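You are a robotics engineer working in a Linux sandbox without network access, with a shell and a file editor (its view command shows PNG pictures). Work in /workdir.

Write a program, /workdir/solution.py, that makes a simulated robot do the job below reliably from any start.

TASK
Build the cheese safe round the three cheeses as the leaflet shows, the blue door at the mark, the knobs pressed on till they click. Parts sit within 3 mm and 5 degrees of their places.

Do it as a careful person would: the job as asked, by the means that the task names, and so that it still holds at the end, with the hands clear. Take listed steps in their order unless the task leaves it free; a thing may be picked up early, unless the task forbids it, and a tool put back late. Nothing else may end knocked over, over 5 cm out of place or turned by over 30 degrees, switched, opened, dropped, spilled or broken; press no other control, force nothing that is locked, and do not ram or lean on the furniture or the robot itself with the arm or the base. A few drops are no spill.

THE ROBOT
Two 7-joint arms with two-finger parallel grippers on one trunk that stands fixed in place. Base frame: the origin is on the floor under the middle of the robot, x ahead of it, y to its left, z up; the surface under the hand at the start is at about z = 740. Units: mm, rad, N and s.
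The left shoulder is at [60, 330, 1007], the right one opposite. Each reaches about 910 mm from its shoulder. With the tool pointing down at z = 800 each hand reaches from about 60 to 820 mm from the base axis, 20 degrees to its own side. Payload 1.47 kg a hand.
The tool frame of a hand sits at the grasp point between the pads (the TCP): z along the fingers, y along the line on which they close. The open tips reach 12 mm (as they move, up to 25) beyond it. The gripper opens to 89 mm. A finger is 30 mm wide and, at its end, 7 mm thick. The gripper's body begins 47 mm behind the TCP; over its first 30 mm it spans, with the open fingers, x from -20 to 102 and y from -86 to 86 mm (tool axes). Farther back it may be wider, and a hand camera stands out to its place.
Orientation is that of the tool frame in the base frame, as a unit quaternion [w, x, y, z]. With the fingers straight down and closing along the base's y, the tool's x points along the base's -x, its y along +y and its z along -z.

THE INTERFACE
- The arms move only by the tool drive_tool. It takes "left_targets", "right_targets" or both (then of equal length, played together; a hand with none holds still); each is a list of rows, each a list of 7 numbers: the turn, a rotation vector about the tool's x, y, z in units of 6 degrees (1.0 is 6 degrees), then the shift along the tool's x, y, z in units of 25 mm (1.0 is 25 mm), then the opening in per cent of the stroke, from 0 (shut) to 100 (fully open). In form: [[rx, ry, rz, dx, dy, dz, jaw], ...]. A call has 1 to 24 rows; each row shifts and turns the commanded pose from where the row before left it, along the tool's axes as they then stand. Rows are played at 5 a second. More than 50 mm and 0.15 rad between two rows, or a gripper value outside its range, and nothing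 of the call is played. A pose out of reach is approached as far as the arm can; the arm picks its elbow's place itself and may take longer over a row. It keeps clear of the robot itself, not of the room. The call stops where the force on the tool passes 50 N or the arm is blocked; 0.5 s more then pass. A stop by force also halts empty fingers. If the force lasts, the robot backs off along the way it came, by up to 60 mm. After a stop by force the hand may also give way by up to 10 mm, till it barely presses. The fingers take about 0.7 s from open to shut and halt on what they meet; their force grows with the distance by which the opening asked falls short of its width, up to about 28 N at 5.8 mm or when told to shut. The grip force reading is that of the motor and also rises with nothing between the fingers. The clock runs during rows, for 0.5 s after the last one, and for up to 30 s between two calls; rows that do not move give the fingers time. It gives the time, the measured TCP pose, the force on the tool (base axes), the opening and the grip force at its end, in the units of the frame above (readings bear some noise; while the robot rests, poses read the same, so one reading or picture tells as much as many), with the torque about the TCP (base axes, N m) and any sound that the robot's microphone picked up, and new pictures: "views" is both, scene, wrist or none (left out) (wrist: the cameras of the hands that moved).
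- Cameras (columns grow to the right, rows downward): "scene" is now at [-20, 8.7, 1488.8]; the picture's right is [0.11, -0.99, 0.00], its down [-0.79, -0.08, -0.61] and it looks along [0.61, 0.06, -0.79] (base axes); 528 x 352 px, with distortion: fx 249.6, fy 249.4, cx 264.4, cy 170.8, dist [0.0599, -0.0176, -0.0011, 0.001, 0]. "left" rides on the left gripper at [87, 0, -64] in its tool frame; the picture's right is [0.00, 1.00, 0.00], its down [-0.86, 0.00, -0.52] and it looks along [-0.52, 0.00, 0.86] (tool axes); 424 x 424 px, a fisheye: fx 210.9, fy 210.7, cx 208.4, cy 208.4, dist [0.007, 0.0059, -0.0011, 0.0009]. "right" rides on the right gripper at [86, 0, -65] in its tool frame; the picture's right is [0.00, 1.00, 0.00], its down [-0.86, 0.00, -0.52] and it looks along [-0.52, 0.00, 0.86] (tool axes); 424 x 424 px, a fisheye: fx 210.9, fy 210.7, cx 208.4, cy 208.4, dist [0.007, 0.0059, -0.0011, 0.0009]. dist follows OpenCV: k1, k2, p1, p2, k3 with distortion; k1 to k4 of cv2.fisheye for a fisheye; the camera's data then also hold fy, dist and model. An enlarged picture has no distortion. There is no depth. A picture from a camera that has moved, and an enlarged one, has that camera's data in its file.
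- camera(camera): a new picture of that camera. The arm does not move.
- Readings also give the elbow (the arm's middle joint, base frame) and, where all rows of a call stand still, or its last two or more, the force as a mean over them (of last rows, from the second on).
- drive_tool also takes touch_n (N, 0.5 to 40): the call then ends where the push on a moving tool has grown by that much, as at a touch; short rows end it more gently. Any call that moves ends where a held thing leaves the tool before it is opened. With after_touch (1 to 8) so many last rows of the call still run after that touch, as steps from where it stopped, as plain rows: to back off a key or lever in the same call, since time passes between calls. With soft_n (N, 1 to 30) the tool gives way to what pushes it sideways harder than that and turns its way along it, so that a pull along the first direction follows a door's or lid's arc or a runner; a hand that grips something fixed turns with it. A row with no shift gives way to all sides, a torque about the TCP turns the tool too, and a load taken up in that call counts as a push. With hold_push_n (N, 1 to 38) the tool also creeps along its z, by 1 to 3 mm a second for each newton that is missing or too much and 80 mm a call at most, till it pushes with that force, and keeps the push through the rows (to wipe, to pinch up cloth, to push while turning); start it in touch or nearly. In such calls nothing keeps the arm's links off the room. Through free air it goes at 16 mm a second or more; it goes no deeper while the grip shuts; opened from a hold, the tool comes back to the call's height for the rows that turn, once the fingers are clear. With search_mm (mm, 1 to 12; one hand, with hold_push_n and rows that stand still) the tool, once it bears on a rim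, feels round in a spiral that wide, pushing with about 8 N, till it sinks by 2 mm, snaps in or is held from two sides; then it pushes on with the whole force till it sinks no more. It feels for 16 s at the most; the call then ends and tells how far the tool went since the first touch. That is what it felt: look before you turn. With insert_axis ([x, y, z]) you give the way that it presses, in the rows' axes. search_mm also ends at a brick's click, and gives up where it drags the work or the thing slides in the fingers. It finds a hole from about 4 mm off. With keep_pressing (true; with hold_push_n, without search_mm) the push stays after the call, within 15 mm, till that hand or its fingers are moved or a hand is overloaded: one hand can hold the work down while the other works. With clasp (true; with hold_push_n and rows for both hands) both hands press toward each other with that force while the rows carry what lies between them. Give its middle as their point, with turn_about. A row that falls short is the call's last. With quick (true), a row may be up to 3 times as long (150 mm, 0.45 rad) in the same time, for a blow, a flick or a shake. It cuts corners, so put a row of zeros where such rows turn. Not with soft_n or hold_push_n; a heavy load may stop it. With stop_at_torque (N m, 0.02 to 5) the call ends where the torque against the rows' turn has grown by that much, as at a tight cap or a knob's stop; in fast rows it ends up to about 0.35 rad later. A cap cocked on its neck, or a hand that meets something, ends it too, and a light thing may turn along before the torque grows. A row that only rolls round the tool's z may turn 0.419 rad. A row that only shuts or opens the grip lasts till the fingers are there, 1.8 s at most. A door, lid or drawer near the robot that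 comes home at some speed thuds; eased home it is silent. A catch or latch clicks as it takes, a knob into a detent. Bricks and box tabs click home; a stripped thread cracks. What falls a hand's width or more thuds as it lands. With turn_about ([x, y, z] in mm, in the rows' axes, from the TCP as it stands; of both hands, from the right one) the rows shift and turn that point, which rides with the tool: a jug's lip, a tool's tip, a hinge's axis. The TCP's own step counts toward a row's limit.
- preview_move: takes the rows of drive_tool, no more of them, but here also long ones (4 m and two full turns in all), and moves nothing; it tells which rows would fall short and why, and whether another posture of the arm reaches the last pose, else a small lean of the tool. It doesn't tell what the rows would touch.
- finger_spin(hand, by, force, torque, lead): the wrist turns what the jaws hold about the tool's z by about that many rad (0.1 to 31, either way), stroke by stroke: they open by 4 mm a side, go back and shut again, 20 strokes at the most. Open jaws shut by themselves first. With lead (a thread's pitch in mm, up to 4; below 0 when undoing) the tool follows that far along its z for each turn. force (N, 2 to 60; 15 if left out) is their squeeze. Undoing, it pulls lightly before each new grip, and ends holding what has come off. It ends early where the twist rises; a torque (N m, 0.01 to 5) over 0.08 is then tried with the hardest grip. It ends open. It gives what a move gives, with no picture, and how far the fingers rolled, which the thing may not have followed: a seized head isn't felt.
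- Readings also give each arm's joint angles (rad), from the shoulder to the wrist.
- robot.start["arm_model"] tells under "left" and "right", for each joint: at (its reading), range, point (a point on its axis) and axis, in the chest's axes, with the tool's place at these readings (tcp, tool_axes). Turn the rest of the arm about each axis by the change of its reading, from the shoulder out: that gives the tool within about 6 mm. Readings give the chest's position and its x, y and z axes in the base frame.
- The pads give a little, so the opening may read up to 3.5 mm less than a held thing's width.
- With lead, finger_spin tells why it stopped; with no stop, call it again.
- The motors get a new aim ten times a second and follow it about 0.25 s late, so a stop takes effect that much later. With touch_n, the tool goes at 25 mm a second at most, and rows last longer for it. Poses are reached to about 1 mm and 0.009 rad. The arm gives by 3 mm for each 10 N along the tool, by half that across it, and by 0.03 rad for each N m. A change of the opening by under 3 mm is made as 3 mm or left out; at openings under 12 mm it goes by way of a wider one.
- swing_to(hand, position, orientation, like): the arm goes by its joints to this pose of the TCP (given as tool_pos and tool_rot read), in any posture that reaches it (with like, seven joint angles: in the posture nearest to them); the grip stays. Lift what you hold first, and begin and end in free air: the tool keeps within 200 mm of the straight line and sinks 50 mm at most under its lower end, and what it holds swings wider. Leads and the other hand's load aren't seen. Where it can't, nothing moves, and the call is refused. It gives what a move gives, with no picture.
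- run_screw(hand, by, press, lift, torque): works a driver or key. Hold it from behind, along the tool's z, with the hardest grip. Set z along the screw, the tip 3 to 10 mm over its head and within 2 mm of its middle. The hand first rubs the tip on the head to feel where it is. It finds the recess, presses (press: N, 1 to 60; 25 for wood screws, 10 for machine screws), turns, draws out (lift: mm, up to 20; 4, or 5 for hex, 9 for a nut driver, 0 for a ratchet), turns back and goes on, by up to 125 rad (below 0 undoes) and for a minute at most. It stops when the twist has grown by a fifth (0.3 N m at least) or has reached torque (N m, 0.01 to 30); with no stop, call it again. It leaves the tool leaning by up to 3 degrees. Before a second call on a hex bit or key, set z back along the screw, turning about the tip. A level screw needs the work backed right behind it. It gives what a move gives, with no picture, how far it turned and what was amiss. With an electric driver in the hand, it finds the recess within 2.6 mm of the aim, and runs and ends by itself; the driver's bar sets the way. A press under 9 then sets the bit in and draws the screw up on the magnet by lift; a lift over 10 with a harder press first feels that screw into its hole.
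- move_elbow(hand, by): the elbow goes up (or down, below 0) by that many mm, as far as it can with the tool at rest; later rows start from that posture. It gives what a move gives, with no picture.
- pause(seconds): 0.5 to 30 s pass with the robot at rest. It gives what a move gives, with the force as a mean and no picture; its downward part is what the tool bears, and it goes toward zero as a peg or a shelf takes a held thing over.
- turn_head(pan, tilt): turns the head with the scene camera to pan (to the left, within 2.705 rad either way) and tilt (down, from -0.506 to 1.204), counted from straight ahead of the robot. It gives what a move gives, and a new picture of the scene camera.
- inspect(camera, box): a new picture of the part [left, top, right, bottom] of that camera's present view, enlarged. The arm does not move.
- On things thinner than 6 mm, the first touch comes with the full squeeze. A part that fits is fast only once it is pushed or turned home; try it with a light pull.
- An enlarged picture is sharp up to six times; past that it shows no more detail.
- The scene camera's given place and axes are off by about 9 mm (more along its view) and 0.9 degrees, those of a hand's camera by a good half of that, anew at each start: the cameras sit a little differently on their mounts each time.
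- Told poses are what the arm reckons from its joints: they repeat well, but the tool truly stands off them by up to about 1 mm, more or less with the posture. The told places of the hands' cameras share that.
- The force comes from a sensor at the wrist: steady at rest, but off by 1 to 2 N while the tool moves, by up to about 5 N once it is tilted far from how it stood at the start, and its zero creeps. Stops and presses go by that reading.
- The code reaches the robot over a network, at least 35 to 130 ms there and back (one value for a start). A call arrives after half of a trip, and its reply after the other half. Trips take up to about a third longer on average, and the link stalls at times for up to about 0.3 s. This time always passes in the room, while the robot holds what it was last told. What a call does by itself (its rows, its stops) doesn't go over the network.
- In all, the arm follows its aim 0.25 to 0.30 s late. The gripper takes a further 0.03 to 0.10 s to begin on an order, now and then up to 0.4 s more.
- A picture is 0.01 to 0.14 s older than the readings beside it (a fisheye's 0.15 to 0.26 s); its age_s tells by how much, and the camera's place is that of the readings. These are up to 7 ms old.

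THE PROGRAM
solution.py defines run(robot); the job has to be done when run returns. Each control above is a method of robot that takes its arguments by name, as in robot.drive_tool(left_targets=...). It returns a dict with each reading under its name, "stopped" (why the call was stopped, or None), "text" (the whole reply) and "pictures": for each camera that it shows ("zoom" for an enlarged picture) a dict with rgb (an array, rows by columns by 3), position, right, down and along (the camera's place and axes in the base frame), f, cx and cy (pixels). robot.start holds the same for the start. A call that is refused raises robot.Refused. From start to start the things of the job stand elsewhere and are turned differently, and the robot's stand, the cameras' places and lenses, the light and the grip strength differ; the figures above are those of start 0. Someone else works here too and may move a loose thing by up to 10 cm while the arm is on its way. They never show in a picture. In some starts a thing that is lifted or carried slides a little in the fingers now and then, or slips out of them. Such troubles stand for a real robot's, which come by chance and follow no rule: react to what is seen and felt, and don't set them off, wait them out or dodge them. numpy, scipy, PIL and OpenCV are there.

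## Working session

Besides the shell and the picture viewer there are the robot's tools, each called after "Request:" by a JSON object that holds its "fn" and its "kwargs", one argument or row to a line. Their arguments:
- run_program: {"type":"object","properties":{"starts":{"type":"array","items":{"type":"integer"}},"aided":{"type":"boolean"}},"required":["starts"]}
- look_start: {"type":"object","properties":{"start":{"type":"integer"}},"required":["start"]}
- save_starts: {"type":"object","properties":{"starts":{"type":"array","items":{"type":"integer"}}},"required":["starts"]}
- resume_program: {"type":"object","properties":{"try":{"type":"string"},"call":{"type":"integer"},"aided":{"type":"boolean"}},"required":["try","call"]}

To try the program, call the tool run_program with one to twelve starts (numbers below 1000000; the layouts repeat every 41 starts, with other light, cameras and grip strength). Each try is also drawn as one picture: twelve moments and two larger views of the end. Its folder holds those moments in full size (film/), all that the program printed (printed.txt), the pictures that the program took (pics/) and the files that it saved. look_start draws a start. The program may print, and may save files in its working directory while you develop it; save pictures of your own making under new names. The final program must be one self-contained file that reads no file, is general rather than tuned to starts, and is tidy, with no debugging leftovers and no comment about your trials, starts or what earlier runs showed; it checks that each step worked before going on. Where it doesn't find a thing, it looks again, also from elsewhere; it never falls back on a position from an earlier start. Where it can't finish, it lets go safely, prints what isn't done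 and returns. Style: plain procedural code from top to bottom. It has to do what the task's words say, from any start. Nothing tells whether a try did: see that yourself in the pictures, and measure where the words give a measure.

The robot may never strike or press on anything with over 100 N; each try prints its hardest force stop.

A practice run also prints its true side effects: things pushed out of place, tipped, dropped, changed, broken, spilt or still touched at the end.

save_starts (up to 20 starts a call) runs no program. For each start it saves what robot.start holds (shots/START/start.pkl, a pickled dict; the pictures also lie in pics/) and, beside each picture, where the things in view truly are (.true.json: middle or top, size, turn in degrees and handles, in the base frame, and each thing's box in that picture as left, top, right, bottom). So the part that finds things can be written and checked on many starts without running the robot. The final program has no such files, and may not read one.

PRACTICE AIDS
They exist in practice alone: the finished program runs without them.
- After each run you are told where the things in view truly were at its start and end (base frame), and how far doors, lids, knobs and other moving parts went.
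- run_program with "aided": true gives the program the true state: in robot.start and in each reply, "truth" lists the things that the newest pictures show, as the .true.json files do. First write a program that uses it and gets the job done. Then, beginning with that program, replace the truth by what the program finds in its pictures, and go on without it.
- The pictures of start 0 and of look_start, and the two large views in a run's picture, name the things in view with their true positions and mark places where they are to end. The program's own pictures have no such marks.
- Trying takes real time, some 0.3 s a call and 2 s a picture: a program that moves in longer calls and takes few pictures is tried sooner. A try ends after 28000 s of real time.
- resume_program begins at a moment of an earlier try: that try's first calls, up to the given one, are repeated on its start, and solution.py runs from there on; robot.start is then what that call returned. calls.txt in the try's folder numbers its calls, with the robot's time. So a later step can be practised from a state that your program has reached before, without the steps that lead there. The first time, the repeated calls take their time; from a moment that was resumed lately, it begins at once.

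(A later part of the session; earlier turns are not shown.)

```bash
cd /workdir; cat src/e_find.py src/f_plan.py
```

```text
# ---------------------------------------------------------------- finding things

def zoom(camera, eye, points):
    """An enlarged picture of the part of a camera's view that shows the points."""
    lens = link["lens", camera]
    size = np.array(lens["soft"].shape[1::-1], float)
    local = apply(inv(eye), points)
    flat = np.clip(local[:, :2] / np.maximum(local[:, 2:], 1.0), -1.3, 1.3)
    half = size * max(np.max(np.ptp(flat, axis=0) / size) / 2, (0.33 if camera in SHOULDER else 0.15) / size[1])
    window = (flat.min(0) + flat.max(0)) / 2 + half * np.array([[-1, -1], [1, -1], [1, 1], [-1, 1]])
    pixels = np.clip(project(lens, np.eye(4), np.c_[window, np.ones(4)]), 0, size)
    left, top = np.maximum(pixels[0], [pixels[3, 0], pixels[1, 1]])
    right, bottom = np.minimum(pixels[2], [pixels[1, 0], pixels[3, 1]])
    if min(right - left, bottom - top) < 20:
        return picture(call("camera", camera=camera)["pictures"][camera], camera)
    return picture(call("inspect", camera=camera, box=[left, top, right, bottom])["pictures"]["zoom"], camera)


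def look(hand, points=None):
    """A picture from a hand at rest: the whole view, or enlarged round the points."""
    call("pause", seconds=0.5)
    if points is None:
        return picture(call("camera", camera=hand)["pictures"][hand], hand)
    return zoom(hand, tool(hand) @ link["holder", hand] @ twist(mount[hand]), points)


def overview():
    """Pictures of the table from the head."""
    whole = link["head"] = picture(call("turn_head", pan=next(link["pans"]), tilt=0.85)["pictures"]["scene"], "scene")
    tiles = [lattice(xs, ys, [TABLE, TABLE + 60]) for xs in ((260, 610), (590, 980))
             for ys in ((-650, -210), (-230, 210), (190, 630))]
    return [whole] + [zoom("scene", eye_of(whole), tile) for tile in tiles]


def riders(name):
    return [other for other in things if seat.get(other) == name]


def relocate(name, pose):
    """Note a thing's new place; what stands in it goes along."""
    for other in riders(name):
        things[other] = pose @ inv(things[name]) @ things[other]
    things[name] = pose


def pattern(name):
    """The coloured patches of a thing together with all that stands in it."""
    others = riders(name)
    return PATCHES[kind_of(name)] + [
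        (colour, 2 * weight / max(len(others), 4), np.round(apply(inv(things[name]) @ things[other], points)))
        for other in others for colour, weight, points in PATCHES[kind_of(other)] if weight > 0]


def loose(names):
    return [name for name in names if name in things and name not in seat]


def missing():
    held = [name for name, _ in load.values()]
    return [name for name in LARGE + CHEESES + KNOBS if name not in things and name not in held]


def find_edge(pics):
    xs, ys = np.arange(150.0, 700.0, 2.0), np.arange(-300.0, 301.0, 20.0)
    green = cv2.erode(plan_view(pics, "green", xs, ys, TABLE - 35), np.ones((7, 1), np.uint8)) > 0.7
    link["edge"] = theilslopes(xs[green.argmax(0)] - 6, ys, method="joint")[:2]


def forget(name):
    for other in riders(name) + [name]:
        del things[other]
        seat.pop(other, None)


def survey(pics):
    """Look in pictures for the things whose places are not known."""
    for name in [name for name in missing() if name in LARGE]:
        things[name] = np.eye(4)
        for other, place in RACKED.get(name, {}).items():
            things[other], seat[other] = place, name
        sweep = {"leaflet": 44, "post rack": 90}.get(name, 180)
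        (score, pose), = spot(pics, pattern(name), TOP, np.arange(-sweep, sweep, 3) - 90)
        relocate(name, pose)
        if score < LEAST_SCORE[name]:
            forget(name)
    for kind in ROUND:
        wanted = [name for name in missing() if kind_of(name) == kind]
        if wanted:
            found = spot(pics, PATCHES[kind], TOP, count=len(wanted), known=all_but())
            things.update({name: pose for name, (score, pose) in zip(wanted, found) if score > LEAST_SCORE[kind]})


def fit_large(pics, name, others):
    """Fit a large thing close to where it is thought to be, and farther off if that suits better."""
    near, far = (fit(pics, name, things[name], [span, span, 0, 0, 0, span / 3], [span, span, 0.5, 0.1, 0.1, 2], others=others)
                 for span in (6, 16))
    pose, share = far if far[1] > near[1] + 0.03 else near
    return upright(pose, things[name][2, 3]), share


def refine(pics, name):
    """Better the place of a large thing by its edges in the head's enlarged pictures. Tells whether they are there."""
    pose, share = fit_large(pics[1:], name, all_but(name))
    if share > 0.6:
        relocate(name, pose)
    return share > 0.6


def follow(pics, name):
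    """Look whether a thing has been moved a little way, and note where to. Tells whether it has."""
    (x, y, z), yaw, known = things[name][:3, 3], yaw_of(things[name]), all_but(name, *riders(name))
    yaws = [yaw] if kind_of(name) in ROUND else yaw + np.arange(-45, 46, 3)
    (stays, _), = spot(pics, pattern(name), (x - 3, x + 3, y - 3, y + 3), [yaw], z=z, known=known)
    (score, pose), = spot(pics, pattern(name), (x - 135, x + 135, y - 135, y + 135), yaws, z=z, known=known)
    if score < max(LEAST_SCORE[kind_of(name)], stays + 0.1):
        return False
    relocate(name, pose)
    return True


def on_table(points):
    """How far points lie behind the table's front edge."""
    return points[..., 0] - np.polyval(link["edge"], points[..., 1])


def adjust(camera, pics, poses, spread, base_known):
    """Find the error of a camera's place, and with it the base's place, from the base's edges in its pictures.
    `spread` is what the camera's shift, its turn and the arm's own error in each view may amount to."""
    scale = np.r_[np.repeat(spread[:2], 3), np.full(3, 0.01 if base_known else 1e3), np.full(3 * len(pics), spread[2])]
    matches = [edge_matches(pic, pose, *outline(pic, "base", pose, EDGES["base"], []), 2, True)
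               for pic, pose in zip(pics, poses)]

    def misses(values):
        base = things["base"] @ frame(values[6], values[7], 0, values[8])
        eyes = [frame(*error) @ pic["told"] @ twist(values[:6]) for pic, error in zip(pics, values[9:].reshape(-1, 3))]
        pixels = np.concatenate([((project(pic, eye, apply(base, points)) - found) * normals).sum(1)
                                 for pic, eye, (points, found, normals) in zip(pics, eyes, matches)])
        return np.r_[pixels / (1 + (pixels / 0.5) ** 2) ** 0.25, values / scale]

    solved = least_squares(misses, np.r_[mount[camera], np.zeros(len(scale) - 6)], x_scale="jac")
    mount[camera] = solved.x[:6]
    relocate("base", things["base"] @ frame(solved.x[6], solved.x[7], 0, solved.x[8]))
    return max(np.median(np.abs(solved.fun)) / 0.6, np.abs(solved.x[9:]).max() / 2.5) < 1


def corners_of(solids, margin):
    return np.vstack([apply(pose, lattice(*(solid + [[-margin], [margin]]).T)) for pose, solid in solids])


def carried():
    return [(tool(hand) @ held, solid) for hand, (name, held) in load.items() for solid in SOLIDS[kind_of(name)]]


def fit_base(pics, pose, others=()):
    """Lay the base on pictures from a camera whose place is not yet known well."""
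    return max((fit(pics, "base", raised(pose, height), [7, 7, 0, 0, 0, 4], [9, 9, 9, 1, 1, 4], others=others)
                for height in (0, -5, 5, -10, 10)), key=lambda found: found[1])


def calibrate(hand):
    """Look at the base from four sides to learn how the hand's camera sits."""
    pics, poses = [], []
    for turn, aside in ((-85, 0), (-25, 70), (25, -70), (85, 0)):
        facing = heading(hand, grip(*things["base"][:3, 3]))
        view = frame(*things["base"][:2, 3], 0, facing) @ grip(-10, aside, TABLE + 245, turn)
        travel(hand, within_reach(hand, view, 15))
        pic = look(hand, corners_of(solids_of(["base"]), 20))
        x, y = things["base"][:2, 3]
        (_, pose), = spot([pic], PATCHES["base"], (x - 130, x + 130, y - 130, y + 130), TURNS)
        pose, share = fit_base([pic], pose, all_but("base"))
        if share < 0.6:
            raise Trouble("the %s camera does not see the base" % hand)
        if apart(pose, things["base"]) > 20:
            relocate("base", upright(pose, TABLE))
        pics.append(pic)
        poses.append(pose)
    relocate("base", upright(poses[-1], TABLE))
    if not adjust(hand, pics, poses, (5.0, 0.35, 0.5), False):
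        mount[hand] = np.zeros(6)
        raise Trouble("the views of the base do not agree")


def register_head(pics):
    """Learn how the head's camera sits from the base, whose place is known."""
    (_, pose), = spot(pics, PATCHES["base"], TOP, TURNS)
    tiles = [pic for pic in pics[1:] if len(outline(pic, "base", pose, EDGES["base"], [])[0]) > 40]
    adjust("scene", tiles, [fit_base(tiles, pose)[0]] * len(tiles), (8.0, 0.6, 0.01), True)


def recognise(pic, name):
    """Measure a thing close to where it is thought to be. Gives its pose, or None."""
    kind, pose, others = kind_of(name), things[name], all_but(name) + carried()
    if kind in ROUND:
        x, y, z = pose[:3, 3]
        (score, pose), = spot([pic], PATCHES[kind], (x - 15, x + 15, y - 15, y + 15), [yaw_of(pose)], 1, 1.5, z, others)
        pose, share = fit([pic], kind, pose, [4, 4, 0, 0, 0, 0], others=others)
        return pose if score > 0.7 * LEAST_SCORE[kind] and share > 0.6 else None
    if seat.get(name) == "base" and kind in HELD_EDGES:
        pose, share = fit([pic], kind, pose, [3, 3, 0, 0, 0, 3], edges=HELD_EDGES[kind], others=others)
        return pose if share > 0.55 else None
    span = {"panel rack": [1, 4, 0, 0, 0, 2], "post rack": [3, 3, 0, 0, 0, 2]}.get(seat.get(name))
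    pose, share = fit([pic], kind, pose, span, others=others) if span else fit_large([pic], name, others)
    if share < (0.4 if kind == "post" else 0.55):
        return None
    return turned_by_grooves(pic, pose) if kind == "post" else pose


def locate(hand, name, pic=None):
    """Look at a thing from the hand. Tells whether it is where it was thought to be; if not, notes where it went."""
    if seat.get(name) in RACKED and not locate(hand, seat[name]):
        return False
    points = corners_of(solids_of([name]), 18)
    points[:, 2] = np.maximum(points[:, 2], points[:, 2].max() - 60)
    pic, before = pic or look(hand, points), things[name]
    pose = recognise(pic, name)
    if pose is not None:
        near = apart(pose, before) < 18 and abs(wrap(yaw_of(pose) - yaw_of(before))) < 20
        if name == "roof" and name in seat:
            relocate("base", pose @ inv(things[name]) @ things["base"])
        relocate(name, pose)
        return near or kind_of(name) in ROUND
    if follow([look(hand)], seat.get(name, name)):
        return False
    if kind_of(name) in ROUND and name not in seat:
        forget(name)
    raise Trouble("the %s is not where it was" % kind_of(name))


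def fit_load(hand, pic, held, span, slack):
    """Lay the held thing on a picture, first across the jaws and then between them. Gives its pose in the
    tool's axes and its merit: the share of its edges that was found, less a little for having slid."""
    name, before = load[hand]
    kind, pose = kind_of(name), tool(hand) @ held
    free = np.array([1, 1, 1, 1, kind not in ROUND, 1])
    for wide, near in ((0 * free, slack * np.array([0, 1, 0, 1, 0, 1])), (span * free, slack * free)):
        pose, share = fit([pic], kind, pose, wide, near, HELD_EDGES.get(kind), all_but(), inv(held))
    slide = untwist(inv(tool(hand)) @ pose @ inv(before))
    return inv(tool(hand)) @ pose, share - 0.003 * (np.linalg.norm(slide[:3]) + abs(slide[4]))


def search_load(hand, pic, slack):
    """Find the held thing in a picture, wherever in the jaws it may have slid."""
    name, held = load[hand]
    depths, tips = ((0, 10), (0,)) if kind_of(name) in ROUND else ((0, 12, 24), (0, -8, 8, -16, 16))
    starts = [twist([x, 0, z, 0, tip, 0]) @ held for x in (0, -10, 10) for z in depths for tip in tips]
    for count in (6, 2, 1):
        found = sorted((fit_load(hand, pic, start, [6, 0, 7, 0, 5, 0], slack) for start in starts), key=lambda one: -one[1])
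        starts = [pose for pose, _ in found[:count]]
    if found[0][1] < 0.45:
        raise Trouble("the %s is not seen in the fingers" % kind_of(name))
    load[hand] = name, starts[0]


def measure_load(hand):
    """See how the held thing lies in the fingers now. A panel shows the hand only its edge, which tells little."""
    name, held = load[hand]
    pic = look(hand, corners_of(carried(), 12))
    if kind_of(name) == "panel":
        load[hand] = name, fit_load(hand, pic, held, [0] * 6, [0.5, 1, 0, 0.5, 0, 0.7])[0]
    else:
        search_load(hand, pic, [2, 1, 2, 0.5, 2, 0.7])
    link["hanging"] = force(hand)[2]


def wake(robot):
    link.update({"robot": robot, "now": dict(robot.start), "heard": "", "at work": "right",
                 "pans": itertools.cycle((0.0, 0.1, -0.1))})
    for camera, raw in robot.start["pictures"].items():
        link["lens", camera], mount[camera] = picture(raw, camera), np.zeros(6)
    for hand in SHOULDER:
        link["holder", hand], jaw[hand] = inv(tool(hand)) @ link["lens", hand]["told"], STROKE


# ---------------------------------------------------------------- planning

def pinch(low, width, yaw=0.0, tilt=0.0, x=0.0, y=0.0):
    """Tool pose that holds a thing of some width with the lowest corner of the fingers at the height `low`."""
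    lean = np.radians(tilt)
    return grip(x, y, low + 15 * abs(np.sin(lean)) + 8 * np.cos(lean), yaw, tilt) @ frame(z=8 - finger_reach(width))


# For each kind: its width in the jaws, their opening round it, how far the empty hand stays above its grip,
# how far it is lifted to come free, and how high it is held over its place.
HANDLING = {"cheese": (50, 68, 48, 25, 80), "post": (24, 42, 72, 30, 46), "panel": (6, 28, 40, 32, 160),
            "roof": (14, 40, 40, 20, 32), "knob": (19, 42, 40, 20, 40), "door": (2 * HALF_BLOCK, 70, 36, 32, 168)}
SAME_TURNS = {"cheese": range(0, 360, 15), "knob": range(0, 360, 15), "panel": (0, 180), "door": (0, 180),
              "post": (0,), "roof": (0,)}
GRIPS = {
    "cheese": [(abs(tilt) / 8, pinch(9, 50, 0, tilt)) for tilt in (0, 12, -12, 24)],
    "post": [(abs(tilt) / 6, pinch(POST_TOP - 39, 24, yaw, tilt)) for yaw in (0, 90, 180, 270) for tilt in (0, 12, -12)],
    "panel": [(abs(tilt) / 5 + x / 15, pinch(PANEL_TOP - 20, 6, 0, tilt, x))
              for tilt, x in ((0, 0), (7, 0), (-7, 0), (-14, 10), (-14, 30), (-21, 35))],
    "roof": [(abs(tilt) / 6, pinch(ROOF_TOP + 3.5, 14, yaw, tilt)) for yaw in (0, 180) for tilt in (0, 10, -10, 20)],
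    "knob": [(abs(tilt) / 6, pinch(3.5, 19, 0, tilt)) for tilt in (0, 12, -12, 24, -24, 36)],
    "door": [(abs(tilt) / 8, pinch(DOOR_FRAME + 3, 2 * HALF_BLOCK, 90, tilt)) for tilt in (0, 8, 16, 24, -8, -16)],
}

# The base is slid by the walls of two rings, or by the wall of one: (cost, width, tool pose).
SLIDING_GRIPS = [(0, 27, pinch(BASE_TOP + 0.8, 27, yaw + flip, 0, x, y))
                 for x, y, yaw in ((0, -31.5, 90), (18.2, 0, 30), (-18.2, 0, 150)) for flip in (0, 180)] + [
    (2, 7, frame(x, y, 0, outward + turn) @ pinch(BASE_TOP + 0.8, 7, flip, 0, 0, 27.5))
    for (x, y), outward in zip(RINGS, (0, 120, -120)) for turn in (-80, -40, 0, 40, 80) for flip in (0, 180)]

PLACES = {
    "cheese": [frame(x, y, BASE_TOP) for x, y in RINGS],
    "post": [frame(x, y, BASE_TOP, yaw) for x, y, yaw in CORNERS],
    "panel": [frame(80, 0, BASE_TOP, 90), frame(0, 80, BASE_TOP), frame(-80, 0, BASE_TOP, 90)],
    "roof": [frame(z=BASE_TOP + POST_TOP)],
    "knob": [frame(1.05 * x, 1.05 * y, BASE_TOP + POST_TOP + ROOF_TOP) for x, y, _ in CORNERS],
    "door": [frame(0, -80, BASE_TOP)],
}
HANDS = {"cheese": ("right", "left"), "post": ("left",), "panel": ("left",), "roof": ("right",),
         "knob": ("right", "left"), "door": ("left",)}
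BARRED = 100.0


def strain(hand, poses):
    """How ill tool poses suit an arm: near 0 if they are easy, BARRED if they cannot be taken."""
    spare, turn = spare_reach(hand, poses), np.abs(wrist_turn(hand, poses))
    return 3 * ramp(spare, 35, 5) + (turn / 140) ** 2 + 6 * ramp(turn, 140, 165) + BARRED * ((spare < 5) | (turn > 165))


def best_pose(hand, poses, lift, width, solids):
    """The cheapest (cost, pose) of some tool poses, from each of which the hand has to rise by `lift`."""
    body, best = hand_points(width), (BARRED, poses[0])
    costs = [strain(hand, raised(pose, lift)) + abs(wrap(yaw_of(pose) - yaw_of(tool(hand)))) / 200 for pose in poses]
    for index in np.argsort(costs):
        if costs[index] < best[0]:
            room = room_for(body, poses[index], solids)
            best = min(best, (costs[index] + 4 * ramp(room, 16, 2) + BARRED * (room < 2), poses[index]),
                       key=lambda option: option[0])
    return best


def best_hold(hand, kind, pose, grasp, lift, solids):
    """The cheapest (cost, tool pose) that holds a thing of some kind standing at `pose` by a given grasp."""
    return best_pose(hand, [pose @ frame(yaw=turn) @ grasp for turn in SAME_TURNS[kind]], lift, HANDLING[kind][1], solids)


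def choose_grasp(names, goal, hands):
    """The cheapest (cost, hand, name, tool pose) to take one of some like things and set it at the goal."""
    kind = kind_of(names[0])
    _, _, above, free, over = HANDLING[kind]
    best = (BARRED, None, None, None)
    for hand, (cost, grasp) in itertools.product(hands, GRIPS[kind]):
        cost += 2.0 * (hand != link["at work"])
        if cost < best[0] and goal is not None:
            cost += best_hold(hand, kind, goal, grasp, over, all_but(*names))[0]
        for name in names:
            if cost < best[0]:
                more, pose = best_hold(hand, kind, things[name], grasp, max(above, free), all_but(name))
                best = min(best, (cost + more + apart(pose, tool(hand)) / 300, hand, name, pose), key=lambda option: option[0])
    return best


def base_room(poses, solids):
    """How far the base stays from the solids at each of some poses."""
    own = lattice([-105, 105], [-105, 105], [5]) @ poses[:, :3, :3].transpose(0, 2, 1) + poses[:, None, :3, 3]
    theirs = (corners_of(solids, 0) * [1, 1, 0] + [0, 0, TABLE + 15] - poses[:, None, :3, 3]) @ poses[:, :3, :3]
    return np.minimum(distance_to(own, solids).min(1), distance_to(theirs, [(np.eye(4), SOLIDS["base"][0])]).min(1))


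def slide_path(site, solids):
    """The (room, poses) of the roomiest of a few ways for the base to a site."""
    base, shares = things["base"], np.linspace(0, 1, 37)
    (x, y, _), turn = base[:3, 3], wrap(yaw_of(site) - yaw_of(base))
    best = (-np.inf, [base])
    for sideways, turning in itertools.product((1, 0.6, 1.7), (1, 0.5, 2.2)):
        path = [frame(x + (site[0, 3] - x) * share, y + (site[1, 3] - y) * share ** sideways, TABLE,
                      yaw_of(base) + turn * share ** turning) for share in shares]
        rooms = base_room(np.array(path), solids)
        room = 20.0 if rooms.min() > rooms[0] - 1 else min(rooms.min(), 20.0)
        best = max(best, (room, path[::3]), key=lambda option: option[0])
        if room > min(19, rooms[-1] - 1):
            break
    return best


def in_the_way(path):
    """The cheeses and knobs that the base would run into, and the knobs that would end too close to it."""
    swept = [(pose, SOLIDS["base"][0]) for pose in path]
    gap = {name: distance_to(raised(things[name], 15)[:3, 3], swept[1:]) for name in loose(CHEESES + KNOBS)}
    return [name for name in gap if (len(path) > 1 and gap[name] < (36 if name in CHEESES else 20))
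            or (name in KNOBS and distance_to(raised(things[name], 15)[:3, 3], swept[-1:]) < 85)]


def sliding_grip(path):
    """The cheapest (cost, hand, width, grasp) by which a hand can slide the base along a path."""
    solids = all_but("base", *CHEESES, *KNOBS)
    options = sorted(((cost + strain(hand, np.array(path) @ grasp).max() + 2.0 * (hand == "left"), hand, width, grasp)
                      for hand in SHOULDER for cost, width, grasp in SLIDING_GRIPS
                      if np.abs(np.diff(wrist_turn(hand, np.array(path) @ grasp))).max() < 90),
                     key=lambda option: option[0])
    for cost, hand, width, grasp in options:
        body = hand_points(width + 20)
        if cost < BARRED and all(room_for(body, pose @ grasp, solids) > 10 for pose in path[::2]):
            return cost, hand, width, grasp
    return BARRED, None, None, None


def site_strain(sites):
    """How hard it would be to build on the base at each of some poses."""
    total = 0.0
    for kind in ("post", "panel", "roof", "knob", "door"):
        for place in PLACES[kind]:
            over = sites @ raised(place, HANDLING[kind][4])
            total += (0.3 if kind in ("post", "knob") else 1.0) * np.min(
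                [cost + strain(hand, over @ (frame(yaw=turn) @ grasp))
                 + (strain(hand, raised(things[kind] @ grasp, 40)) if kind == "roof" else 0.0)
                 for hand in HANDS[kind] for turn in SAME_TURNS[kind][::3 if kind == "knob" else 1]
                 for cost, grasp in GRIPS[kind] if (cost, kind) != (0, "door")], axis=0)
    return total


def choose_site():
    """Where to build: the path of the base to a place that both hands reach well, as short as may be."""
    base, fixed = things["base"], solids_of(["post rack", "panel rack", "roof", "leaflet"])
    spots = lattice(np.arange(420, 660, 10), np.arange(-180, 180, 10), [0])
    yaws = [yaw_of(base)] + [yaw for yaw in range(-180, 180, 15) if abs(wrap(yaw - yaw_of(base))) < 120]
    sites = np.tile(np.array([frame(z=TABLE, yaw=yaw) for yaw in yaws]), (len(spots), 1, 1, 1))
    sites[..., :2, 3] = spots[:, None, :2]
    sites = np.concatenate([[base], sites.reshape(-1, 4, 4)])
    corners = lattice([-105, 105], [-105, 105], [0]) @ sites[:, :3, :3].transpose(0, 2, 1) + sites[:, None, :3, 3]
    room, inside = base_room(sites, fixed), on_table(corners).min(1)
    usable = (room > 8) & (inside > -10)
    usable[0] = True
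    sites, room, inside = sites[usable], room[usable], inside[usable]
    costs = (site_strain(sites) + 4 * ramp(room, 35, 8) + 5 * ramp(inside, 20, -10)
             + np.linalg.norm(sites[:, :2, 3] - base[:2, 3], axis=1) / 100 + np.abs(wrap(yaw_of(sites) - yaw_of(base))) / 40)
    stuck = {name for name in loose(CHEESES + KNOBS) if choose_grasp([name], None, ("right",))[1] is None}
    best = (np.inf, [base])
    for index in np.argsort(costs)[:600]:
        if costs[index] >= best[0]:
            break
        room, path = slide_path(sites[index], fixed) if index else (20.0, [base])
        blockers = in_the_way(path)
        cost = costs[index] + 6 * ramp(room, 18, 2) + 0.8 * len(blockers) + 20 * len(stuck.intersection(blockers))
        if cost < best[0] and room > 4:
            best = min(best, (cost + (2 + 0.3 * sliding_grip(path)[0] if index else 0), path), key=lambda option: option[0])
    return best[1]


def free_place(name, path):
    """The nearest good place on the table for a cheese or knob, off the path of the base."""
    points = lattice(np.arange(300, 720, 12), np.arange(-560, 120, 12), [TABLE + 5])
    room = np.min([distance_to(points, all_but(name, *CHEESES, *KNOBS)) - 20, on_table(points),
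                   distance_to(points, solids_of([other for other in CHEESES + KNOBS if other != name])),
                   distance_to(points, [(pose, SOLIDS["base"][0]) for pose in path]) - 30], axis=0)
    far = np.linalg.norm(points[:, :2] - SHOULDER["right"][:2], axis=1)
    cost = np.linalg.norm(points[:, :2] - things[name][:2, 3], axis=1) + 20 * np.maximum(60 - room, 0) + 5 * np.maximum(far - 620, 0)
    return frame(*points[cost.argmin(), :2], TABLE)
```

```bash
cd /workdir; cat src/c_vision.py; cat dev/hooks.py dev/full.py; cat dev/log.sh
```

```text
# ---------------------------------------------------------------- seeing

def picture(raw, camera):
    told = np.eye(4)
    told[:3] = np.array([raw["right"], raw["down"], raw["along"], raw["position"]], float).T
    told[:3, :3] = Rotation.from_matrix(told[:3, :3]).as_matrix()
    hand = camera if camera in SHOULDER else link["at work"]
    hidden_by = [(tool(hand), solid + [[-0.5], [0.5]]) for solid in hand_solids(opening(hand))]
    soft = cv2.GaussianBlur(np.asarray(raw["rgb"], np.float32), (0, 0), 0.7)
    return dict(raw, camera=camera, told=told, soft=soft, hidden_by=hidden_by)


def eye_of(pic):
    return pic["told"] @ twist(mount[pic["camera"]])


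def project(lens, eye, points):
    local = apply(inv(eye), points)
    k = lens.get("dist")
    if lens.get("model") == "fisheye":
        radius = np.hypot(local[..., 0], local[..., 1]) + 1e-9
        angle = np.arctan2(radius, local[..., 2])
        flat = local[..., :2] * (angle * np.polyval([k[3], k[2], k[1], k[0], 1], angle ** 2) / radius)[..., None]
    else:
        flat = local[..., :2] / np.maximum(local[..., 2:], 1e-3)
        if k is not None:
            square = np.minimum((flat ** 2).sum(-1, keepdims=True), 3.0)
            flat = flat * np.polyval([k[4], k[1], k[0], 1], square)
    return flat * [lens["f"], lens.get("fy", lens["f"])] + [lens["cx"] - 0.5, lens["cy"] - 0.5]


def in_picture(pic, pixels, border=2):
    rows, columns = pic["soft"].shape[:2]
    return ((pixels > border) & (pixels < [columns - 1 - border, rows - 1 - border])).all(-1)


def sample(image, pixels):
    pixels = pixels.astype(np.float32)
    return cv2.remap(image, pixels[..., 0], pixels[..., 1], cv2.INTER_LINEAR, borderMode=cv2.BORDER_REPLICATE)


def hidden(points, eye, solids):
    """Which points lie behind one of the solids."""
    result = np.zeros(len(points), bool)
    for pose, solid in solids:
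        back = inv(pose)
        start = apply(back, points)
        way = apply(back, eye[:3, 3]) - start + 1e-9
        low, high = (solid[0] + 0.1 - start) / way, (solid[1] - 0.1 - start) / way
        result |= np.maximum(np.minimum(low, high).max(1), 0) < np.minimum(np.maximum(low, high).min(1), 1)
    return result


def colours(pic):
    """Maps from 0 to 1 of the kit's colours, judged against the green of the table."""
    if "colours" not in pic:
        tone = np.log(pic["soft"] + 8.0)
        green = (tone[..., 1] - tone[..., 0] > 0.13) & (tone[..., 1] - tone[..., 2] > 0.1) & (tone[..., 1] > 3.8)
        if green.mean() > 0.02:
            link["green", pic["camera"]] = np.median(tone[green], 0)
        tone = tone - link.get(("green", pic["camera"]), np.log([98.0, 133.0, 100.0]))
        red, blue, light = tone[..., 0] - tone[..., 1], tone[..., 2] - tone[..., 1], tone[..., 1]
        warm = ramp(red, 0.2, 0.34) * ramp(red - blue, 0.25, 0.4)
        wood = warm * ramp(light, -0.25, -0.05) * ramp(red, 0.8, 0.65)
        green = ramp(red, 0.25, 0.12) * ramp(blue, 0.3, 0.18) * ramp(light, -1.1, -0.8)
        maps = {"green": green, "covered": 1 - green, "warm": warm, "wood": wood, "dark": (warm - wood) * ramp(red, 0.4, 0.55),
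                "yellow": warm * ramp(blue, -0.12, -0.22) * ramp(light, -0.5, -0.3) * ramp(red, 0.7, 0.6),
                "blue": ramp(blue - red, 0.25, 0.45) * ramp(blue, 0.25, 0.4),
                "white": ramp(red, 0.12, 0.22) * ramp(blue, 0.08, 0.18) * ramp(light, 0.0, 0.2)}
        pic["colours"] = {name: image.astype(np.float32) for name, image in maps.items()}
    return pic["colours"]


def plan_view(pics, colour, xs, ys, z):
    """One colour as seen on a level plane; later pictures cover earlier ones."""
    points = np.stack(np.meshgrid(xs, ys, [z], indexing="ij"), -1)[:, :, 0]
    layer = np.zeros(points.shape[:2], np.float32)
    for pic in pics:
        pixels = project(pic, eye_of(pic), points)
        layer = np.where(in_picture(pic, pixels), sample(colours(pic)[colour], pixels), layer)
    return layer


def spot(pics, patches, area, yaws=(0.0,), count=1, gap=3.0, z=TABLE, known=()):
    """The best places (score, pose) within an area for a pattern of coloured patches. A patch with a weight
    below zero counts against a place. Where one of the known solids is seen, the pictures tell nothing."""
    pad = int(max(np.abs(points[:, :2]).sum(1).max() for _, _, points in patches) / gap) + 2
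    xs, ys = (np.arange(low - pad * gap, high + (pad + 1) * gap, gap) for low, high in (area[:2], area[2:]))
    rows, columns, grid = len(xs) - 2 * pad, len(ys) - 2 * pad, lattice(xs, ys, [z])
    layers, padded, eye = {}, [(pose, solid + [[-4], [4]]) for pose, solid in known], eye_of(pics[0])
    for colour, against, height in {(colour, weight < 0, up) for colour, weight, points in patches for up in points[:, 2]}:
        layer, rays = plan_view(pics, colour, xs, ys, z + height), grid + [0, 0, height] - eye[:3, 3]
        ends = eye[:3, 3] + rays * (z + 5 - eye[2, 3]) / rays[:, 2:]
        layer[hidden(ends, eye, padded).reshape(layer.shape)] = 0.0 if against else 0.4
        layers[colour, against, height] = layer
    best, best_yaw = np.full((rows, columns), -9.0), np.zeros((rows, columns))
    for yaw in yaws:
        score = np.zeros((rows, columns), np.float32)
        for colour, weight, points in patches:
            cells = np.rint(apply(frame(yaw=yaw), points)[:, :2] / gap).astype(int) + pad
            for (i, j), height in zip(cells, points[:, 2]):
                score += layers[colour, weight < 0, height][i:i + rows, j:j + columns] * np.float32(weight / len(points))
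        score = cv2.GaussianBlur(score, (0, 0), 0.7)
        best_yaw[score > best] = yaw
        best = np.maximum(best, score)
    best /= sum(weight for _, weight, _ in patches if weight > 0)
    size = min(np.linalg.norm(points[:, :2], axis=1).max() for _, _, points in patches)
    found = []
    for _ in range(count):
        i, j = np.unravel_index(best.argmax(), best.shape)
        found.append((float(best[i, j]), frame(xs[i + pad], ys[j + pad], z, best_yaw[i, j])))
        best[np.hypot(*np.ogrid[-i:rows - i, -j:columns - j]) * gap < 1.5 * size + 8] = -9.0
    return found


def outline(pic, kind, pose, edges, others):
    """Visible points along the edges of a shape, in its own axes, each with its edge's direction."""
    if edges is not None:
        return points_along(pic, pose, edges, others + [(pose, solid) for solid in SOLIDS[kind]])
    rim = np.vstack([circle(0, 0, radius, z, 48) for radius, z in ROUND[kind]])
    rim = rim[cv2.convexHull(project(pic, eye_of(pic), apply(pose, rim)).astype(np.float32), returnPoints=False)[:, 0]]
    return points_along(pic, pose, list(zip(rim, np.roll(rim, 1, 0))) + hoop(0, 0, *ROUND[kind][-1], 32), others)


def points_along(pic, pose, edges, solids):
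    eye, edges = eye_of(pic), np.array(edges, float)
    lengths = np.linalg.norm(edges[:, 1] - edges[:, 0], axis=1)
    counts = np.clip(lengths / 1.2, 1, 10 + lengths / 8).astype(int)
    which = np.repeat(np.arange(len(edges)), counts)
    share = np.concatenate([(np.arange(count) + 1.0) / (count + 1) for count in counts])
    way = (edges[:, 1] - edges[:, 0])[which]
    points = edges[which, 0] + share[:, None] * way
    world = apply(pose, points)
    seen = in_picture(pic, project(pic, eye, world), 4) & ~hidden(world, eye, solids + pic["hidden_by"])
    return points[seen], (way / lengths[which, None])[seen]


def edge_profiles(pic, pose, points, ways, reach, lit=False):
    """Pixels and normals of edge points, and the contrast at each half pixel along the normals.
    With `lit`, an edge counts in full only if its left side is the lighter one."""
    eye = eye_of(pic)
    pixels = project(pic, eye, apply(pose, points))
    along = project(pic, eye, apply(pose, points + 0.1 * ways)) - pixels
    along /= np.linalg.norm(along, axis=1, keepdims=True) + 1e-12
    normals = along[:, ::-1] * [1, -1]
    line = pixels[:, None] + np.arange(-2 * reach - 1, 2 * reach + 2)[None, :, None] * normals[:, None] / 2
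    tone = sum(sample(pic["soft"], line + side * along[:, None]) for side in (-1.5, 0, 1.5)) / 360
    step = tone[:, 2:] - tone[:, :-2]
    return pixels, normals, np.linalg.norm(step, axis=2) * np.where(lit & (step[..., 0] < 0), 0.03, 1.0)


def sensitivity(pic, pose, points, normals):
    """How far each edge point moves across its edge, in pixels, per mm or degree of the shape."""
    eye = eye_of(pic)
    pixels = project(pic, eye, apply(pose, points))
    return np.stack([((project(pic, eye, apply(pose @ twist(step), points)) - pixels) * normals).sum(1) / 0.01
                     for step in 0.01 * np.eye(6)], 1)


def edge_matches(pic, pose, points, ways, reach, lit):
    """Edge points with the pixel and normal of the edge found next to each."""
    pixels, normals, contrast = edge_profiles(pic, pose, points, ways, reach, lit)
    peak = (contrast[:, 1:-1] >= contrast[:, :-2]) & (contrast[:, 1:-1] > contrast[:, 2:])
    nearness = np.exp(-(np.arange(1 - 2 * reach, 2 * reach) / (1.5 * reach)) ** 2)
    strength = contrast[:, 1:-1] * peak
    index, rows = (np.sqrt(strength) * nearness).argmax(1), np.arange(len(points))
    before, middle, after = (contrast[rows, index + shift] for shift in range(3))
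    offset = (index + 1 - 2 * reach + 0.5 * (before - after) / np.minimum(before - 2 * middle + after, -1e-6)) / 2
    good = strength[rows, index] > 0.025
    return points[good], (pixels + offset[:, None] * normals)[good], normals[good]


def fit(pics, kind, pose, span, slack=None, edges=None, others=(), pivot=np.eye(4)):
    """Lay a shape's edges on the pictures. It is searched within `span` (a twist about `pivot`), then eased
    in within `slack`. Gives the pose and the share of its visible edges that was found."""
    lit = edges is None and kind in LIT
    edges = EDGES.get(kind) if edges is None else edges
    span = np.array(span, float)
    free = np.flatnonzero(span)
    slack = span if slack is None else np.array(slack, float)

    def views(at):
        shapes = [(pic, *outline(pic, kind, at @ inv(pivot), edges, list(others))) for pic in pics]
        return [(pic, apply(inv(pivot), points), ways @ pivot[:3, :3]) for pic, points, ways in shapes if len(points)]

    pose = pose @ pivot
    for scale, steps in ((1.0, 21), (0.2, 11)):
        tries = np.zeros((steps ** len(free), 6))
        tries[:, free] = list(itertools.product(*[np.linspace(-scale, scale, steps) * span[i] for i in free]))
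        score, toll = np.zeros(len(tries)), 0.015 * ((tries[:, free] / span[free]) ** 2).sum(1)
        for pic, points, ways in views(pose):
            moves = sensitivity(pic, pose, points, edge_profiles(pic, pose, points, ways, 1)[1])
            far = np.abs(moves) @ span * scale
            reach = int(min(far.max(), 150)) + 3
            contrast = edge_profiles(pic, pose, points, ways, reach, lit)[2]
            width = max(0.7, np.median(far) / (steps - 1))
            contrast = cv2.dilate(contrast / (contrast + 0.1), np.ones((1, 2 * int(width) + 1), np.uint8))
            contrast = cv2.GaussianBlur(contrast, (0, 0), width, sigmaY=0.01)
            for row, move in zip(contrast, moves):
                score += row[np.clip(np.rint(2 * (tries @ move + reach)).astype(int), 0, len(row) - 1)] - toll
        pose = pose @ twist(tries[score.argmax()])
    start, share = pose, 0.0
    for reach in (4, 3, 2, 2):
        rows, misses, total = [np.zeros((0, 6))], [np.zeros(0)], 0
        for pic, points, ways in views(pose):
            total += len(points)
            points, pixels, normals = edge_matches(pic, pose, points, ways, reach, lit)
            rows.append(sensitivity(pic, pose, points, normals))
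            misses.append(((pixels - project(pic, eye_of(pic), apply(pose, points))) * normals).sum(1))
        rows, misses = np.vstack(rows) * slack, np.concatenate(misses)
        if len(misses) < 12:
            return pose @ inv(pivot), 0.0
        moved, step = untwist(inv(start) @ pose) / np.maximum(slack, 1e-3) * (slack > 0), np.zeros(6)
        for _ in range(6):
            weights = 1 / (1 + ((misses - rows @ step) / (0.2 * reach)) ** 2) ** 2
            step = np.linalg.solve((rows.T * weights) @ rows + np.eye(6), (rows.T * weights) @ misses - moved)
        pose = pose @ twist(step * slack)
        share = np.count_nonzero(np.abs(misses - rows @ step) < 1.0) / total
    return pose @ inv(pivot), share


def turned_by_grooves(pic, pose):
    """A post's pose, turned by quarters so that its grooves lie where the picture shows them.
    A groove on the far side shows less plainly than one that faces the camera."""
    turns, grooved = [pose @ frame(yaw=turn) for turn in (0, 90, 180, 270)], []
    for turn in turns:
        points, ways = points_along(pic, turn, GROOVE, [])
        contrast = edge_profiles(pic, turn, points, ways, 2, True)[2].max(1) if len(points) else np.zeros(1)
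        facing = np.cos(np.arctan2(*apply(inv(turn), eye_of(pic)[:3, 3])[1::-1]))
        grooved.append(np.mean(contrast / (contrast + 0.1)) - 0.12 * facing)
    return turns[np.argmax(grooved + np.roll(grooved, -1))]


# ---- dev hooks
import pickle, time, traceback
from PIL import Image
np.set_printoptions(precision=2,suppress=True,linewidth=200)
DBG={'n':0,'calls':0,'save':True,'t0':time.time(),'verbose':True}
def draw(pic,items,k=1.5):
    im=cv2.resize(np.asarray(pic['rgb']),None,fx=k,fy=k,interpolation=cv2.INTER_CUBIC)
    for (kind,pose,edges,others),col in items:
        pts,_=outline(pic,kind,pose,EDGES.get(kind) if edges is None else edges,list(others))
        if len(pts):
            for u in project(pic,eye_of(pic),apply(pose,pts)): cv2.circle(im,tuple(np.rint(((u+.5)*k-.5)*16).astype(int).tolist()),12,col,-1,cv2.LINE_AA,4)
    return im
_fit=fit
def fit(pics,kind,pose,span,slack=None,edges=None,others=(),pivot=np.eye(4)):
    Q,sh=_fit(pics,kind,pose,span,slack,edges,others,pivot); DBG['n']+=1
    print(f"  [{DBG['calls']}] fit#{DBG['n']} {kind} d{untwist(inv(pose@pivot)@Q@pivot)} share {sh:.2f} at {Q[:3,3]} {yaw_of(Q):.1f}")
    if DBG['save']:
        Image.fromarray(draw(pics[0],[((kind,Q,edges,others),(255,0,255))])).save(f"fit{DBG['n']:03d}.jpg",quality=88)
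        slim=[{k:v for k,v in p.items() if k not in('soft','colours')} for p in pics]
        if len(pics)==1: pickle.dump((slim,kind,pose,span,slack,edges,others,pivot,dict(mount)),open(f"fit{DBG['n']:03d}.pkl",'wb'))
    return Q,sh
_call=call
def call(command,**a):
    DBG['calls']+=1
    r=_call(command,**a)
    snd=[l for l in r.get('text','').split('\n') if any(w in l.lower() for w in('sound','click','thud','heard','slid','slip','out of reach'))]
    if (r.get('stopped') and ('as much as was asked' not in r['stopped'] or a.get('touch_n') in (8.0,20.0,6.0))) or snd: print(f"  [{DBG['calls']}] {command} t={r.get('time_s')} stopped={str(r.get('stopped'))[:150]} {snd}")
    return r
def keep(label):
    st=dict(link={k:v for k,v in link.items() if k not in("robot","pans")},jaw=jaw,mount=mount,things=things,seat=seat,load=load,fitted=fitted,calls=DBG['calls'])
    pickle.dump(st,open(f'state_{label}.pkl','wb')); print(f"== {label}: call {DBG['calls']} t={link['now']['time_s']} real {time.time()-DBG['t0']:.0f} q {np.array(link['now'][link['at work']+'_joint angles'])[:3]}")
def restore(robot,path):
    st=pickle.load(open(path,'rb'))
    for k in('link','jaw','mount','things','seat','load'): globals()[k].update(st[k])
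    fitted[:]=st.get('fitted',[]); link.setdefault("heard",""); link["pans"]=itertools.cycle((0.1,-0.1,0.0)); link['robot']=robot; DBG['calls']=st['calls']
def show():
    print(' | '.join(f"{n} {p[0,3]:.1f},{p[1,3]:.1f},{yaw_of(p):.1f}" for n,p in things.items()))
def trace(name,extra=lambda *a,**k:''):
    f=globals()[name]
    def g(*a,**k):
        r=f(*a,**k); h=a[0] if a and isinstance(a[0],str) and a[0] in SHOULDER else None
        s=f" pos {tool(h)[:3,3]} F {force(h)} w {opening(h)} g {link['now'][h+'_gripper_force']}" if h else ''
        print(f"  [{DBG['calls']}] {name} t={link['now']['time_s']} {[round(float(x),1) if not isinstance(x,str) else x for x in a if isinstance(x,(str,int,float))]} -> {round(r,2) if isinstance(r,float) else str(r)[:17] if isinstance(r,(str,bool,np.bool_)) else ''}{s} {extra(*a,**k)}")
        return r
    globals()[name]=g
for n in('set_jaw','lower'): trace(n)
trace('adjust',lambda c,*a:f"{mount[c]} {things['base'][:2,3]} {yaw_of(things['base']):.2f}")
trace('settle',lambda h,goal,point=(0,0,0),*a,**k:f"miss {(apply(goal,point)-apply(tool(h)@load[h][1],point))@goal[:3,:3]} rot {untwist(inv(goal)@tool(h)@load[h][1])[3:]}")
trace('dip'); trace('press')
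_mo=mouth_of
def mouth_of(g):
    m,h=_mo(g); print('  mouth',untwist(inv(g)@m),'half',round(h,2)); return m,h
MID={'cheese':18,'post':67.5,'panel':64,'door':83,'knob':10.5,'roof':17}
def tru(pose,kind):
    T=[t for t in link['now'].get('truth',[]) if t['name'].split('_')[0].split(' ')[0]==kind or kind in t['name'] and 'rack' not in t['name']]
    if not T: return ''
    m=(pose@frame(z=MID[kind]))[:3,3]; t=min(T,key=lambda t:np.linalg.norm(np.array(t['centre'])-m))
    return f"truth-belief {np.array(t['centre'])-m}"
_fl=fit_load
def fit_load(*a):
    global fit
    f,fit=fit,_fit
    try: r=_fl(*a)
    finally: fit=f
    DBG['merit']=r[1]; return r
def _note(what,hand,before,pic):
    name,held=load[hand]; DBG['n']+=1
    print(f"  [{DBG['calls']}] {what}#{DBG['n']} {name} slid {untwist(held@inv(before))} merit {DBG['merit']:.2f} {tru(tool(hand)@held,kind_of(name))}")
    k=kind_of(name); Image.fromarray(draw(pic,[((k,tool(hand)@held,HELD_EDGES.get(k),all_but()),(255,0,255))])).save(f"fit{DBG['n']:03d}.jpg",quality=88)
    pickle.dump(({k:v for k,v in pic.items() if k not in('soft','colours')},hand,name,before,tool(hand),dict(things),dict(mount)),open(f"held{DBG['n']:03d}.pkl",'wb'))
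_sl=search_load
def search_load(hand,pic,slack):
    b=load[hand][1]
    try: _sl(hand,pic,slack)
    finally: _note('head' if pic['camera']=='scene' else 'hand',hand,b,pic)
_lk=look
def look(*a):
    DBG['pic']=_lk(*a); return DBG['pic']
_ml=measure_load
def measure_load(hand):
    n,b=load[hand]; _ml(hand)
    if kind_of(n)=='panel': _note('edge',hand,b,DBG['pic'])
# ---- dev tail
_persist=persist
DBG['step']=0; DBG['skip']=0
def persist(step,*a):
    DBG['step']+=1
    if DBG['step']<=DBG['skip']: return
    label=f"{DBG['step']:02d}"
    what=step.__name__+(' '+kind_of(a[0][0]) if step.__name__=='install' else '')
    print('## step',label,what)
    r=_persist(step,*a); keep(label)
    if DBG['step']<=2: show()
    return r
_init=Trouble.__init__
def _tinit(self,*a):
    DBG.setdefault('tr',[]).append((DBG['calls'],a[0][:50])); _init(self,*a); fr=traceback.extract_stack()[:-1]
    print(f"!! [{DBG['calls']}] t={link['now']['time_s']} TROUBLE {a} in",' < '.join(f.name for f in fr[::-1][:6]))
Trouble.__init__=_tinit
_cg=choose_grasp
def choose_grasp(names,goal,hands):
    r=_cg(names,goal,hands)
    if goal is not None and r[1]: print(f"  [{DBG['calls']}] grasp cost {r[0]:.1f} {r[1]} {r[2]} at {things[r[2]][:3,3]} tilt {np.degrees(np.arccos(min(1,-r[3][2,2]))):.0f}")
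    return r
_cs=choose_site
def choose_site():
    p=_cs(); print('  site',p[-1][:2,3],'from',p[0][:2,3],'turn',round(wrap(yaw_of(p[-1])-yaw_of(p[0]))),'strain',site_strain(p[-1][None]),in_the_way(p)); return p
_fo=follow
def follow(pics,name):
    b=things[name][:2,3].copy(); r=_fo(pics,name); print(f"  [{DBG['calls']}] follow {name} {r} {b} -> {things[name][:2,3]}")
    if DBG['save']: pickle.dump([{k:v for k,v in p.items() if k not in('soft','colours')} for p in pics],open(f"follow{DBG['calls']:03d}.pkl",'wb'))
    return r
_ov=overview
def overview():
    pics=_ov(); pickle.dump([{k:v for k,v in p.items() if k not in('soft','colours')} for p in pics],open(f"survey{DBG['calls']:03d}.pkl",'wb')); return pics
_run=run
RESUME=None
def run(robot):
    global wake
    if RESUME:
        DBG['skip']=RESUME[1]; wake=lambda r: restore(r,f'/workdir/runs/{RESUME[0]}/state_{RESUME[1]:02d}.pkl')
    try: _run(robot)
    except Exception: traceback.print_exc(file=__import__('sys').stdout); print('!! CRASH')
    show(); print(('.'*999+'\n')*3+'== end',link['now']['time_s'],'real',round(time.time()-DBG['t0']),'fitted',len(fitted),'troubles',DBG.get('tr'))
#!/bin/bash
# log.sh RUN from to  (steps)
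r=$(ls -d /workdir/runs/$1*|head -1)
awk -v a="## step $(printf %02d $2)" -v b="## step $(printf %02d $(($3+1)))" 'index($0,a)==1{p=1} index($0,b)==1{p=0} p' $r/printed.txt | grep -v '^\.\.\.\.' | sed -E 's/ +/ /g; s/\[ /[/g; s/ \]/]/g; s/-0\. /0 /g; s/0\. /0 /g' | cut -c1-${W:-170}
```

```bash
cd /workdir; ls runs | tail -20; ls runs/033_start15 | head -30 | tr '\n' ' '; ls runs/033_start15/film; grep -n "heard\|TROUBLE" runs/033_start15/printed.txt | cut -c1-220 | head -40; grep -n "heard\|TROUBLE" runs/033_start18/printed.txt | cut -c1-220 | head -40
```

```text
028_start9
029_start7
030_start0
031_start0
031_start2
031_start3
031_start5
031_start7
031_start9
032_start0
032_start7
032_start9
033_start12
033_start13
033_start14
033_start15
033_start16
033_start17
033_start18
033_start19
calls.txt film film.png fit001.jpg fit001.pkl fit002.jpg fit002.pkl fit003.jpg fit003.pkl fit004.jpg fit004.pkl fit005.jpg fit005.pkl fit006.jpg fit006.pkl fit007.jpg fit007.pkl fit008.jpg fit008.pkl fit009.jpg fit009.pkl fit010.jpg fit010.pkl fit011.jpg fit011.pkl fit012.jpg fit012.pkl fit013.jpg fit013.pkl fit014.jpg 00_0s.png
01_54s.png
02_96s.png
03_140s.png
04_207s.png
05_286s.png
06_452s.png
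07_621s.png
08_782s.png
09_879s.png
10_970s.png
11_990s.png
42:!! [26] t=56.2 TROUBLE ('the knob is not where it was',) in locate < pick_up < place_base < persist < persist < build
57:!! [47] t=98.8 TROUBLE ('the knob slipped out of the fingers',) in check_load < drive < settle < g < set_in < set_down
315:  [449] drive_tool t=718.5 stopped=stopped in row 11 (right hand): the force on the tool changed by as much as was asked; the commanded pose now lies on the row's line, as far along as  ['heard: snap']
331:  [472] drive_tool t=756.7 stopped=stopped in row 12 (right hand): the force on the tool changed by as much as was asked; the commanded pose now lies on the row's line, as far along as  ['heard: snap']
338:  [481] drive_tool t=775.2 stopped=stopped in row 18 (right hand): the held thing left the tool; the commanded pose is now the measured one ['heard: thud, thud, thud, thud']
339:!! [481] t=775.2 TROUBLE ('the knob slipped out of the fingers',) in check_load < drive < travel < hover < bring < put_knob
340:  [482] drive_tool t=779.8 stopped=None ['heard: thud, thud, thud, thud']
362:  [514] drive_tool t=818.9 stopped=stopped in row 9 (right hand): the force on the tool changed by as much as was asked; the commanded pose now lies on the row's line, as far along as t ['heard: snap']
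369:!! [520] t=827.2 TROUBLE ('the knob is not where it was',) in locate < pick_up < install < persist < persist < build
379:!! [554] t=890.0 TROUBLE ('the knob is not where it was',) in locate < pick_up < install < persist < persist < build
389:!! [591] t=954.6 TROUBLE ('no hand can take a knob to its place',) in pick_up < install < persist < persist < build < run
396:!! [601] t=969.6 TROUBLE ('no hand can take a knob to its place',) in pick_up < install < persist < persist < build < run
403:!! [610] t=976.6 TROUBLE ('no hand can take a knob to its place',) in pick_up < install < persist < persist < build < run
410:!! [619] t=983.9 TROUBLE ('no hand can take a knob to its place',) in pick_up < install < persist < persist < build < run
281:  [380] drive_tool t=623.8 stopped=stopped in row 11 (right hand): the force on the tool changed by as much as was asked; the commanded pose now lies on the row's line, as far along as  ['heard: snap']
306:  [421] drive_tool t=682.9 stopped=stopped in row 10 (left hand): the force on the tool changed by as much as was asked; the commanded pose now lies on the row's line, as far along as t ['heard: snap']
313:  [430] drive_tool t=699.8 stopped=stopped in row 7 (left hand): the held thing left the tool; the commanded pose is now the measured one ['heard: thud']
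314:!! [430] t=699.8 TROUBLE ('the knob slipped out of the fingers',) in check_load < drive < travel < hover < bring < put_knob
315:  [431] drive_tool t=705.7 stopped=None ['heard: thud, thud']
325:!! [445] t=721.5 TROUBLE ('the knob is not where it was',) in locate < pick_up < install < persist < persist < build
339:!! [480] t=780.0 TROUBLE ('the roof is not where it was',) in locate < sight < put_knob < install < persist < persist
349:  [497] drive_tool t=805.6 stopped=stopped in row 13 (right hand): the force on the tool changed by as much as was asked; the commanded pose now lies on the row's line, as far along as  ['heard: snap']
356:!! [507] t=827.0 TROUBLE ('the knob is not where it was',) in locate < pick_up < install < persist < persist < build
363:!! [538] t=883.2 TROUBLE ('the knob is not seen',) in search < look_again < persist < persist < build < run
370:!! [563] t=930.2 TROUBLE ('no hand can take a knob to its place',) in pick_up < install < persist < persist < build < run
377:!! [572] t=938.7 TROUBLE ('no hand can take a knob to its place',) in pick_up < install < persist < persist < build < run
384:!! [581] t=945.0 TROUBLE ('no hand can take a knob to its place',) in pick_up < install < persist < persist < build < run
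391:!! [590] t=951.3 TROUBLE ('no hand can take a knob to its place',) in pick_up < install < persist < persist < build < run
```

```bash
cd /workdir; sed -n '476,484p' runs/033_start15/calls.txt | cut -c1-400; echo; sed -n '425,433p' runs/033_start18/calls.txt | cut -c1-400; echo;  sed -n '43,49p' runs/033_start15/calls.txt | cut -c1-400
```

```text
476 765.1 s inspect
477 766.3 s drive_tool
478 768.6 s drive_tool
479 769.9 s drive_tool
480 771.0 s drive_tool
481 775.2 s drive_tool
482 779.8 s drive_tool
483 780.7 s swing_to
484 781.9 s turn_head

425 690.7 s inspect
426 692.3 s drive_tool
427 694.6 s drive_tool
428 695.9 s drive_tool
429 697.2 s drive_tool
430 699.8 s drive_tool
431 705.7 s drive_tool
432 707.8 s swing_to
433 709.0 s turn_head

43 90.8 s drive_tool
44 95.6 s drive_tool
45 96.8 s pause
46 96.9 s inspect
47 98.8 s drive_tool
48 103.9 s drive_tool
49 105.4 s swing_to
```

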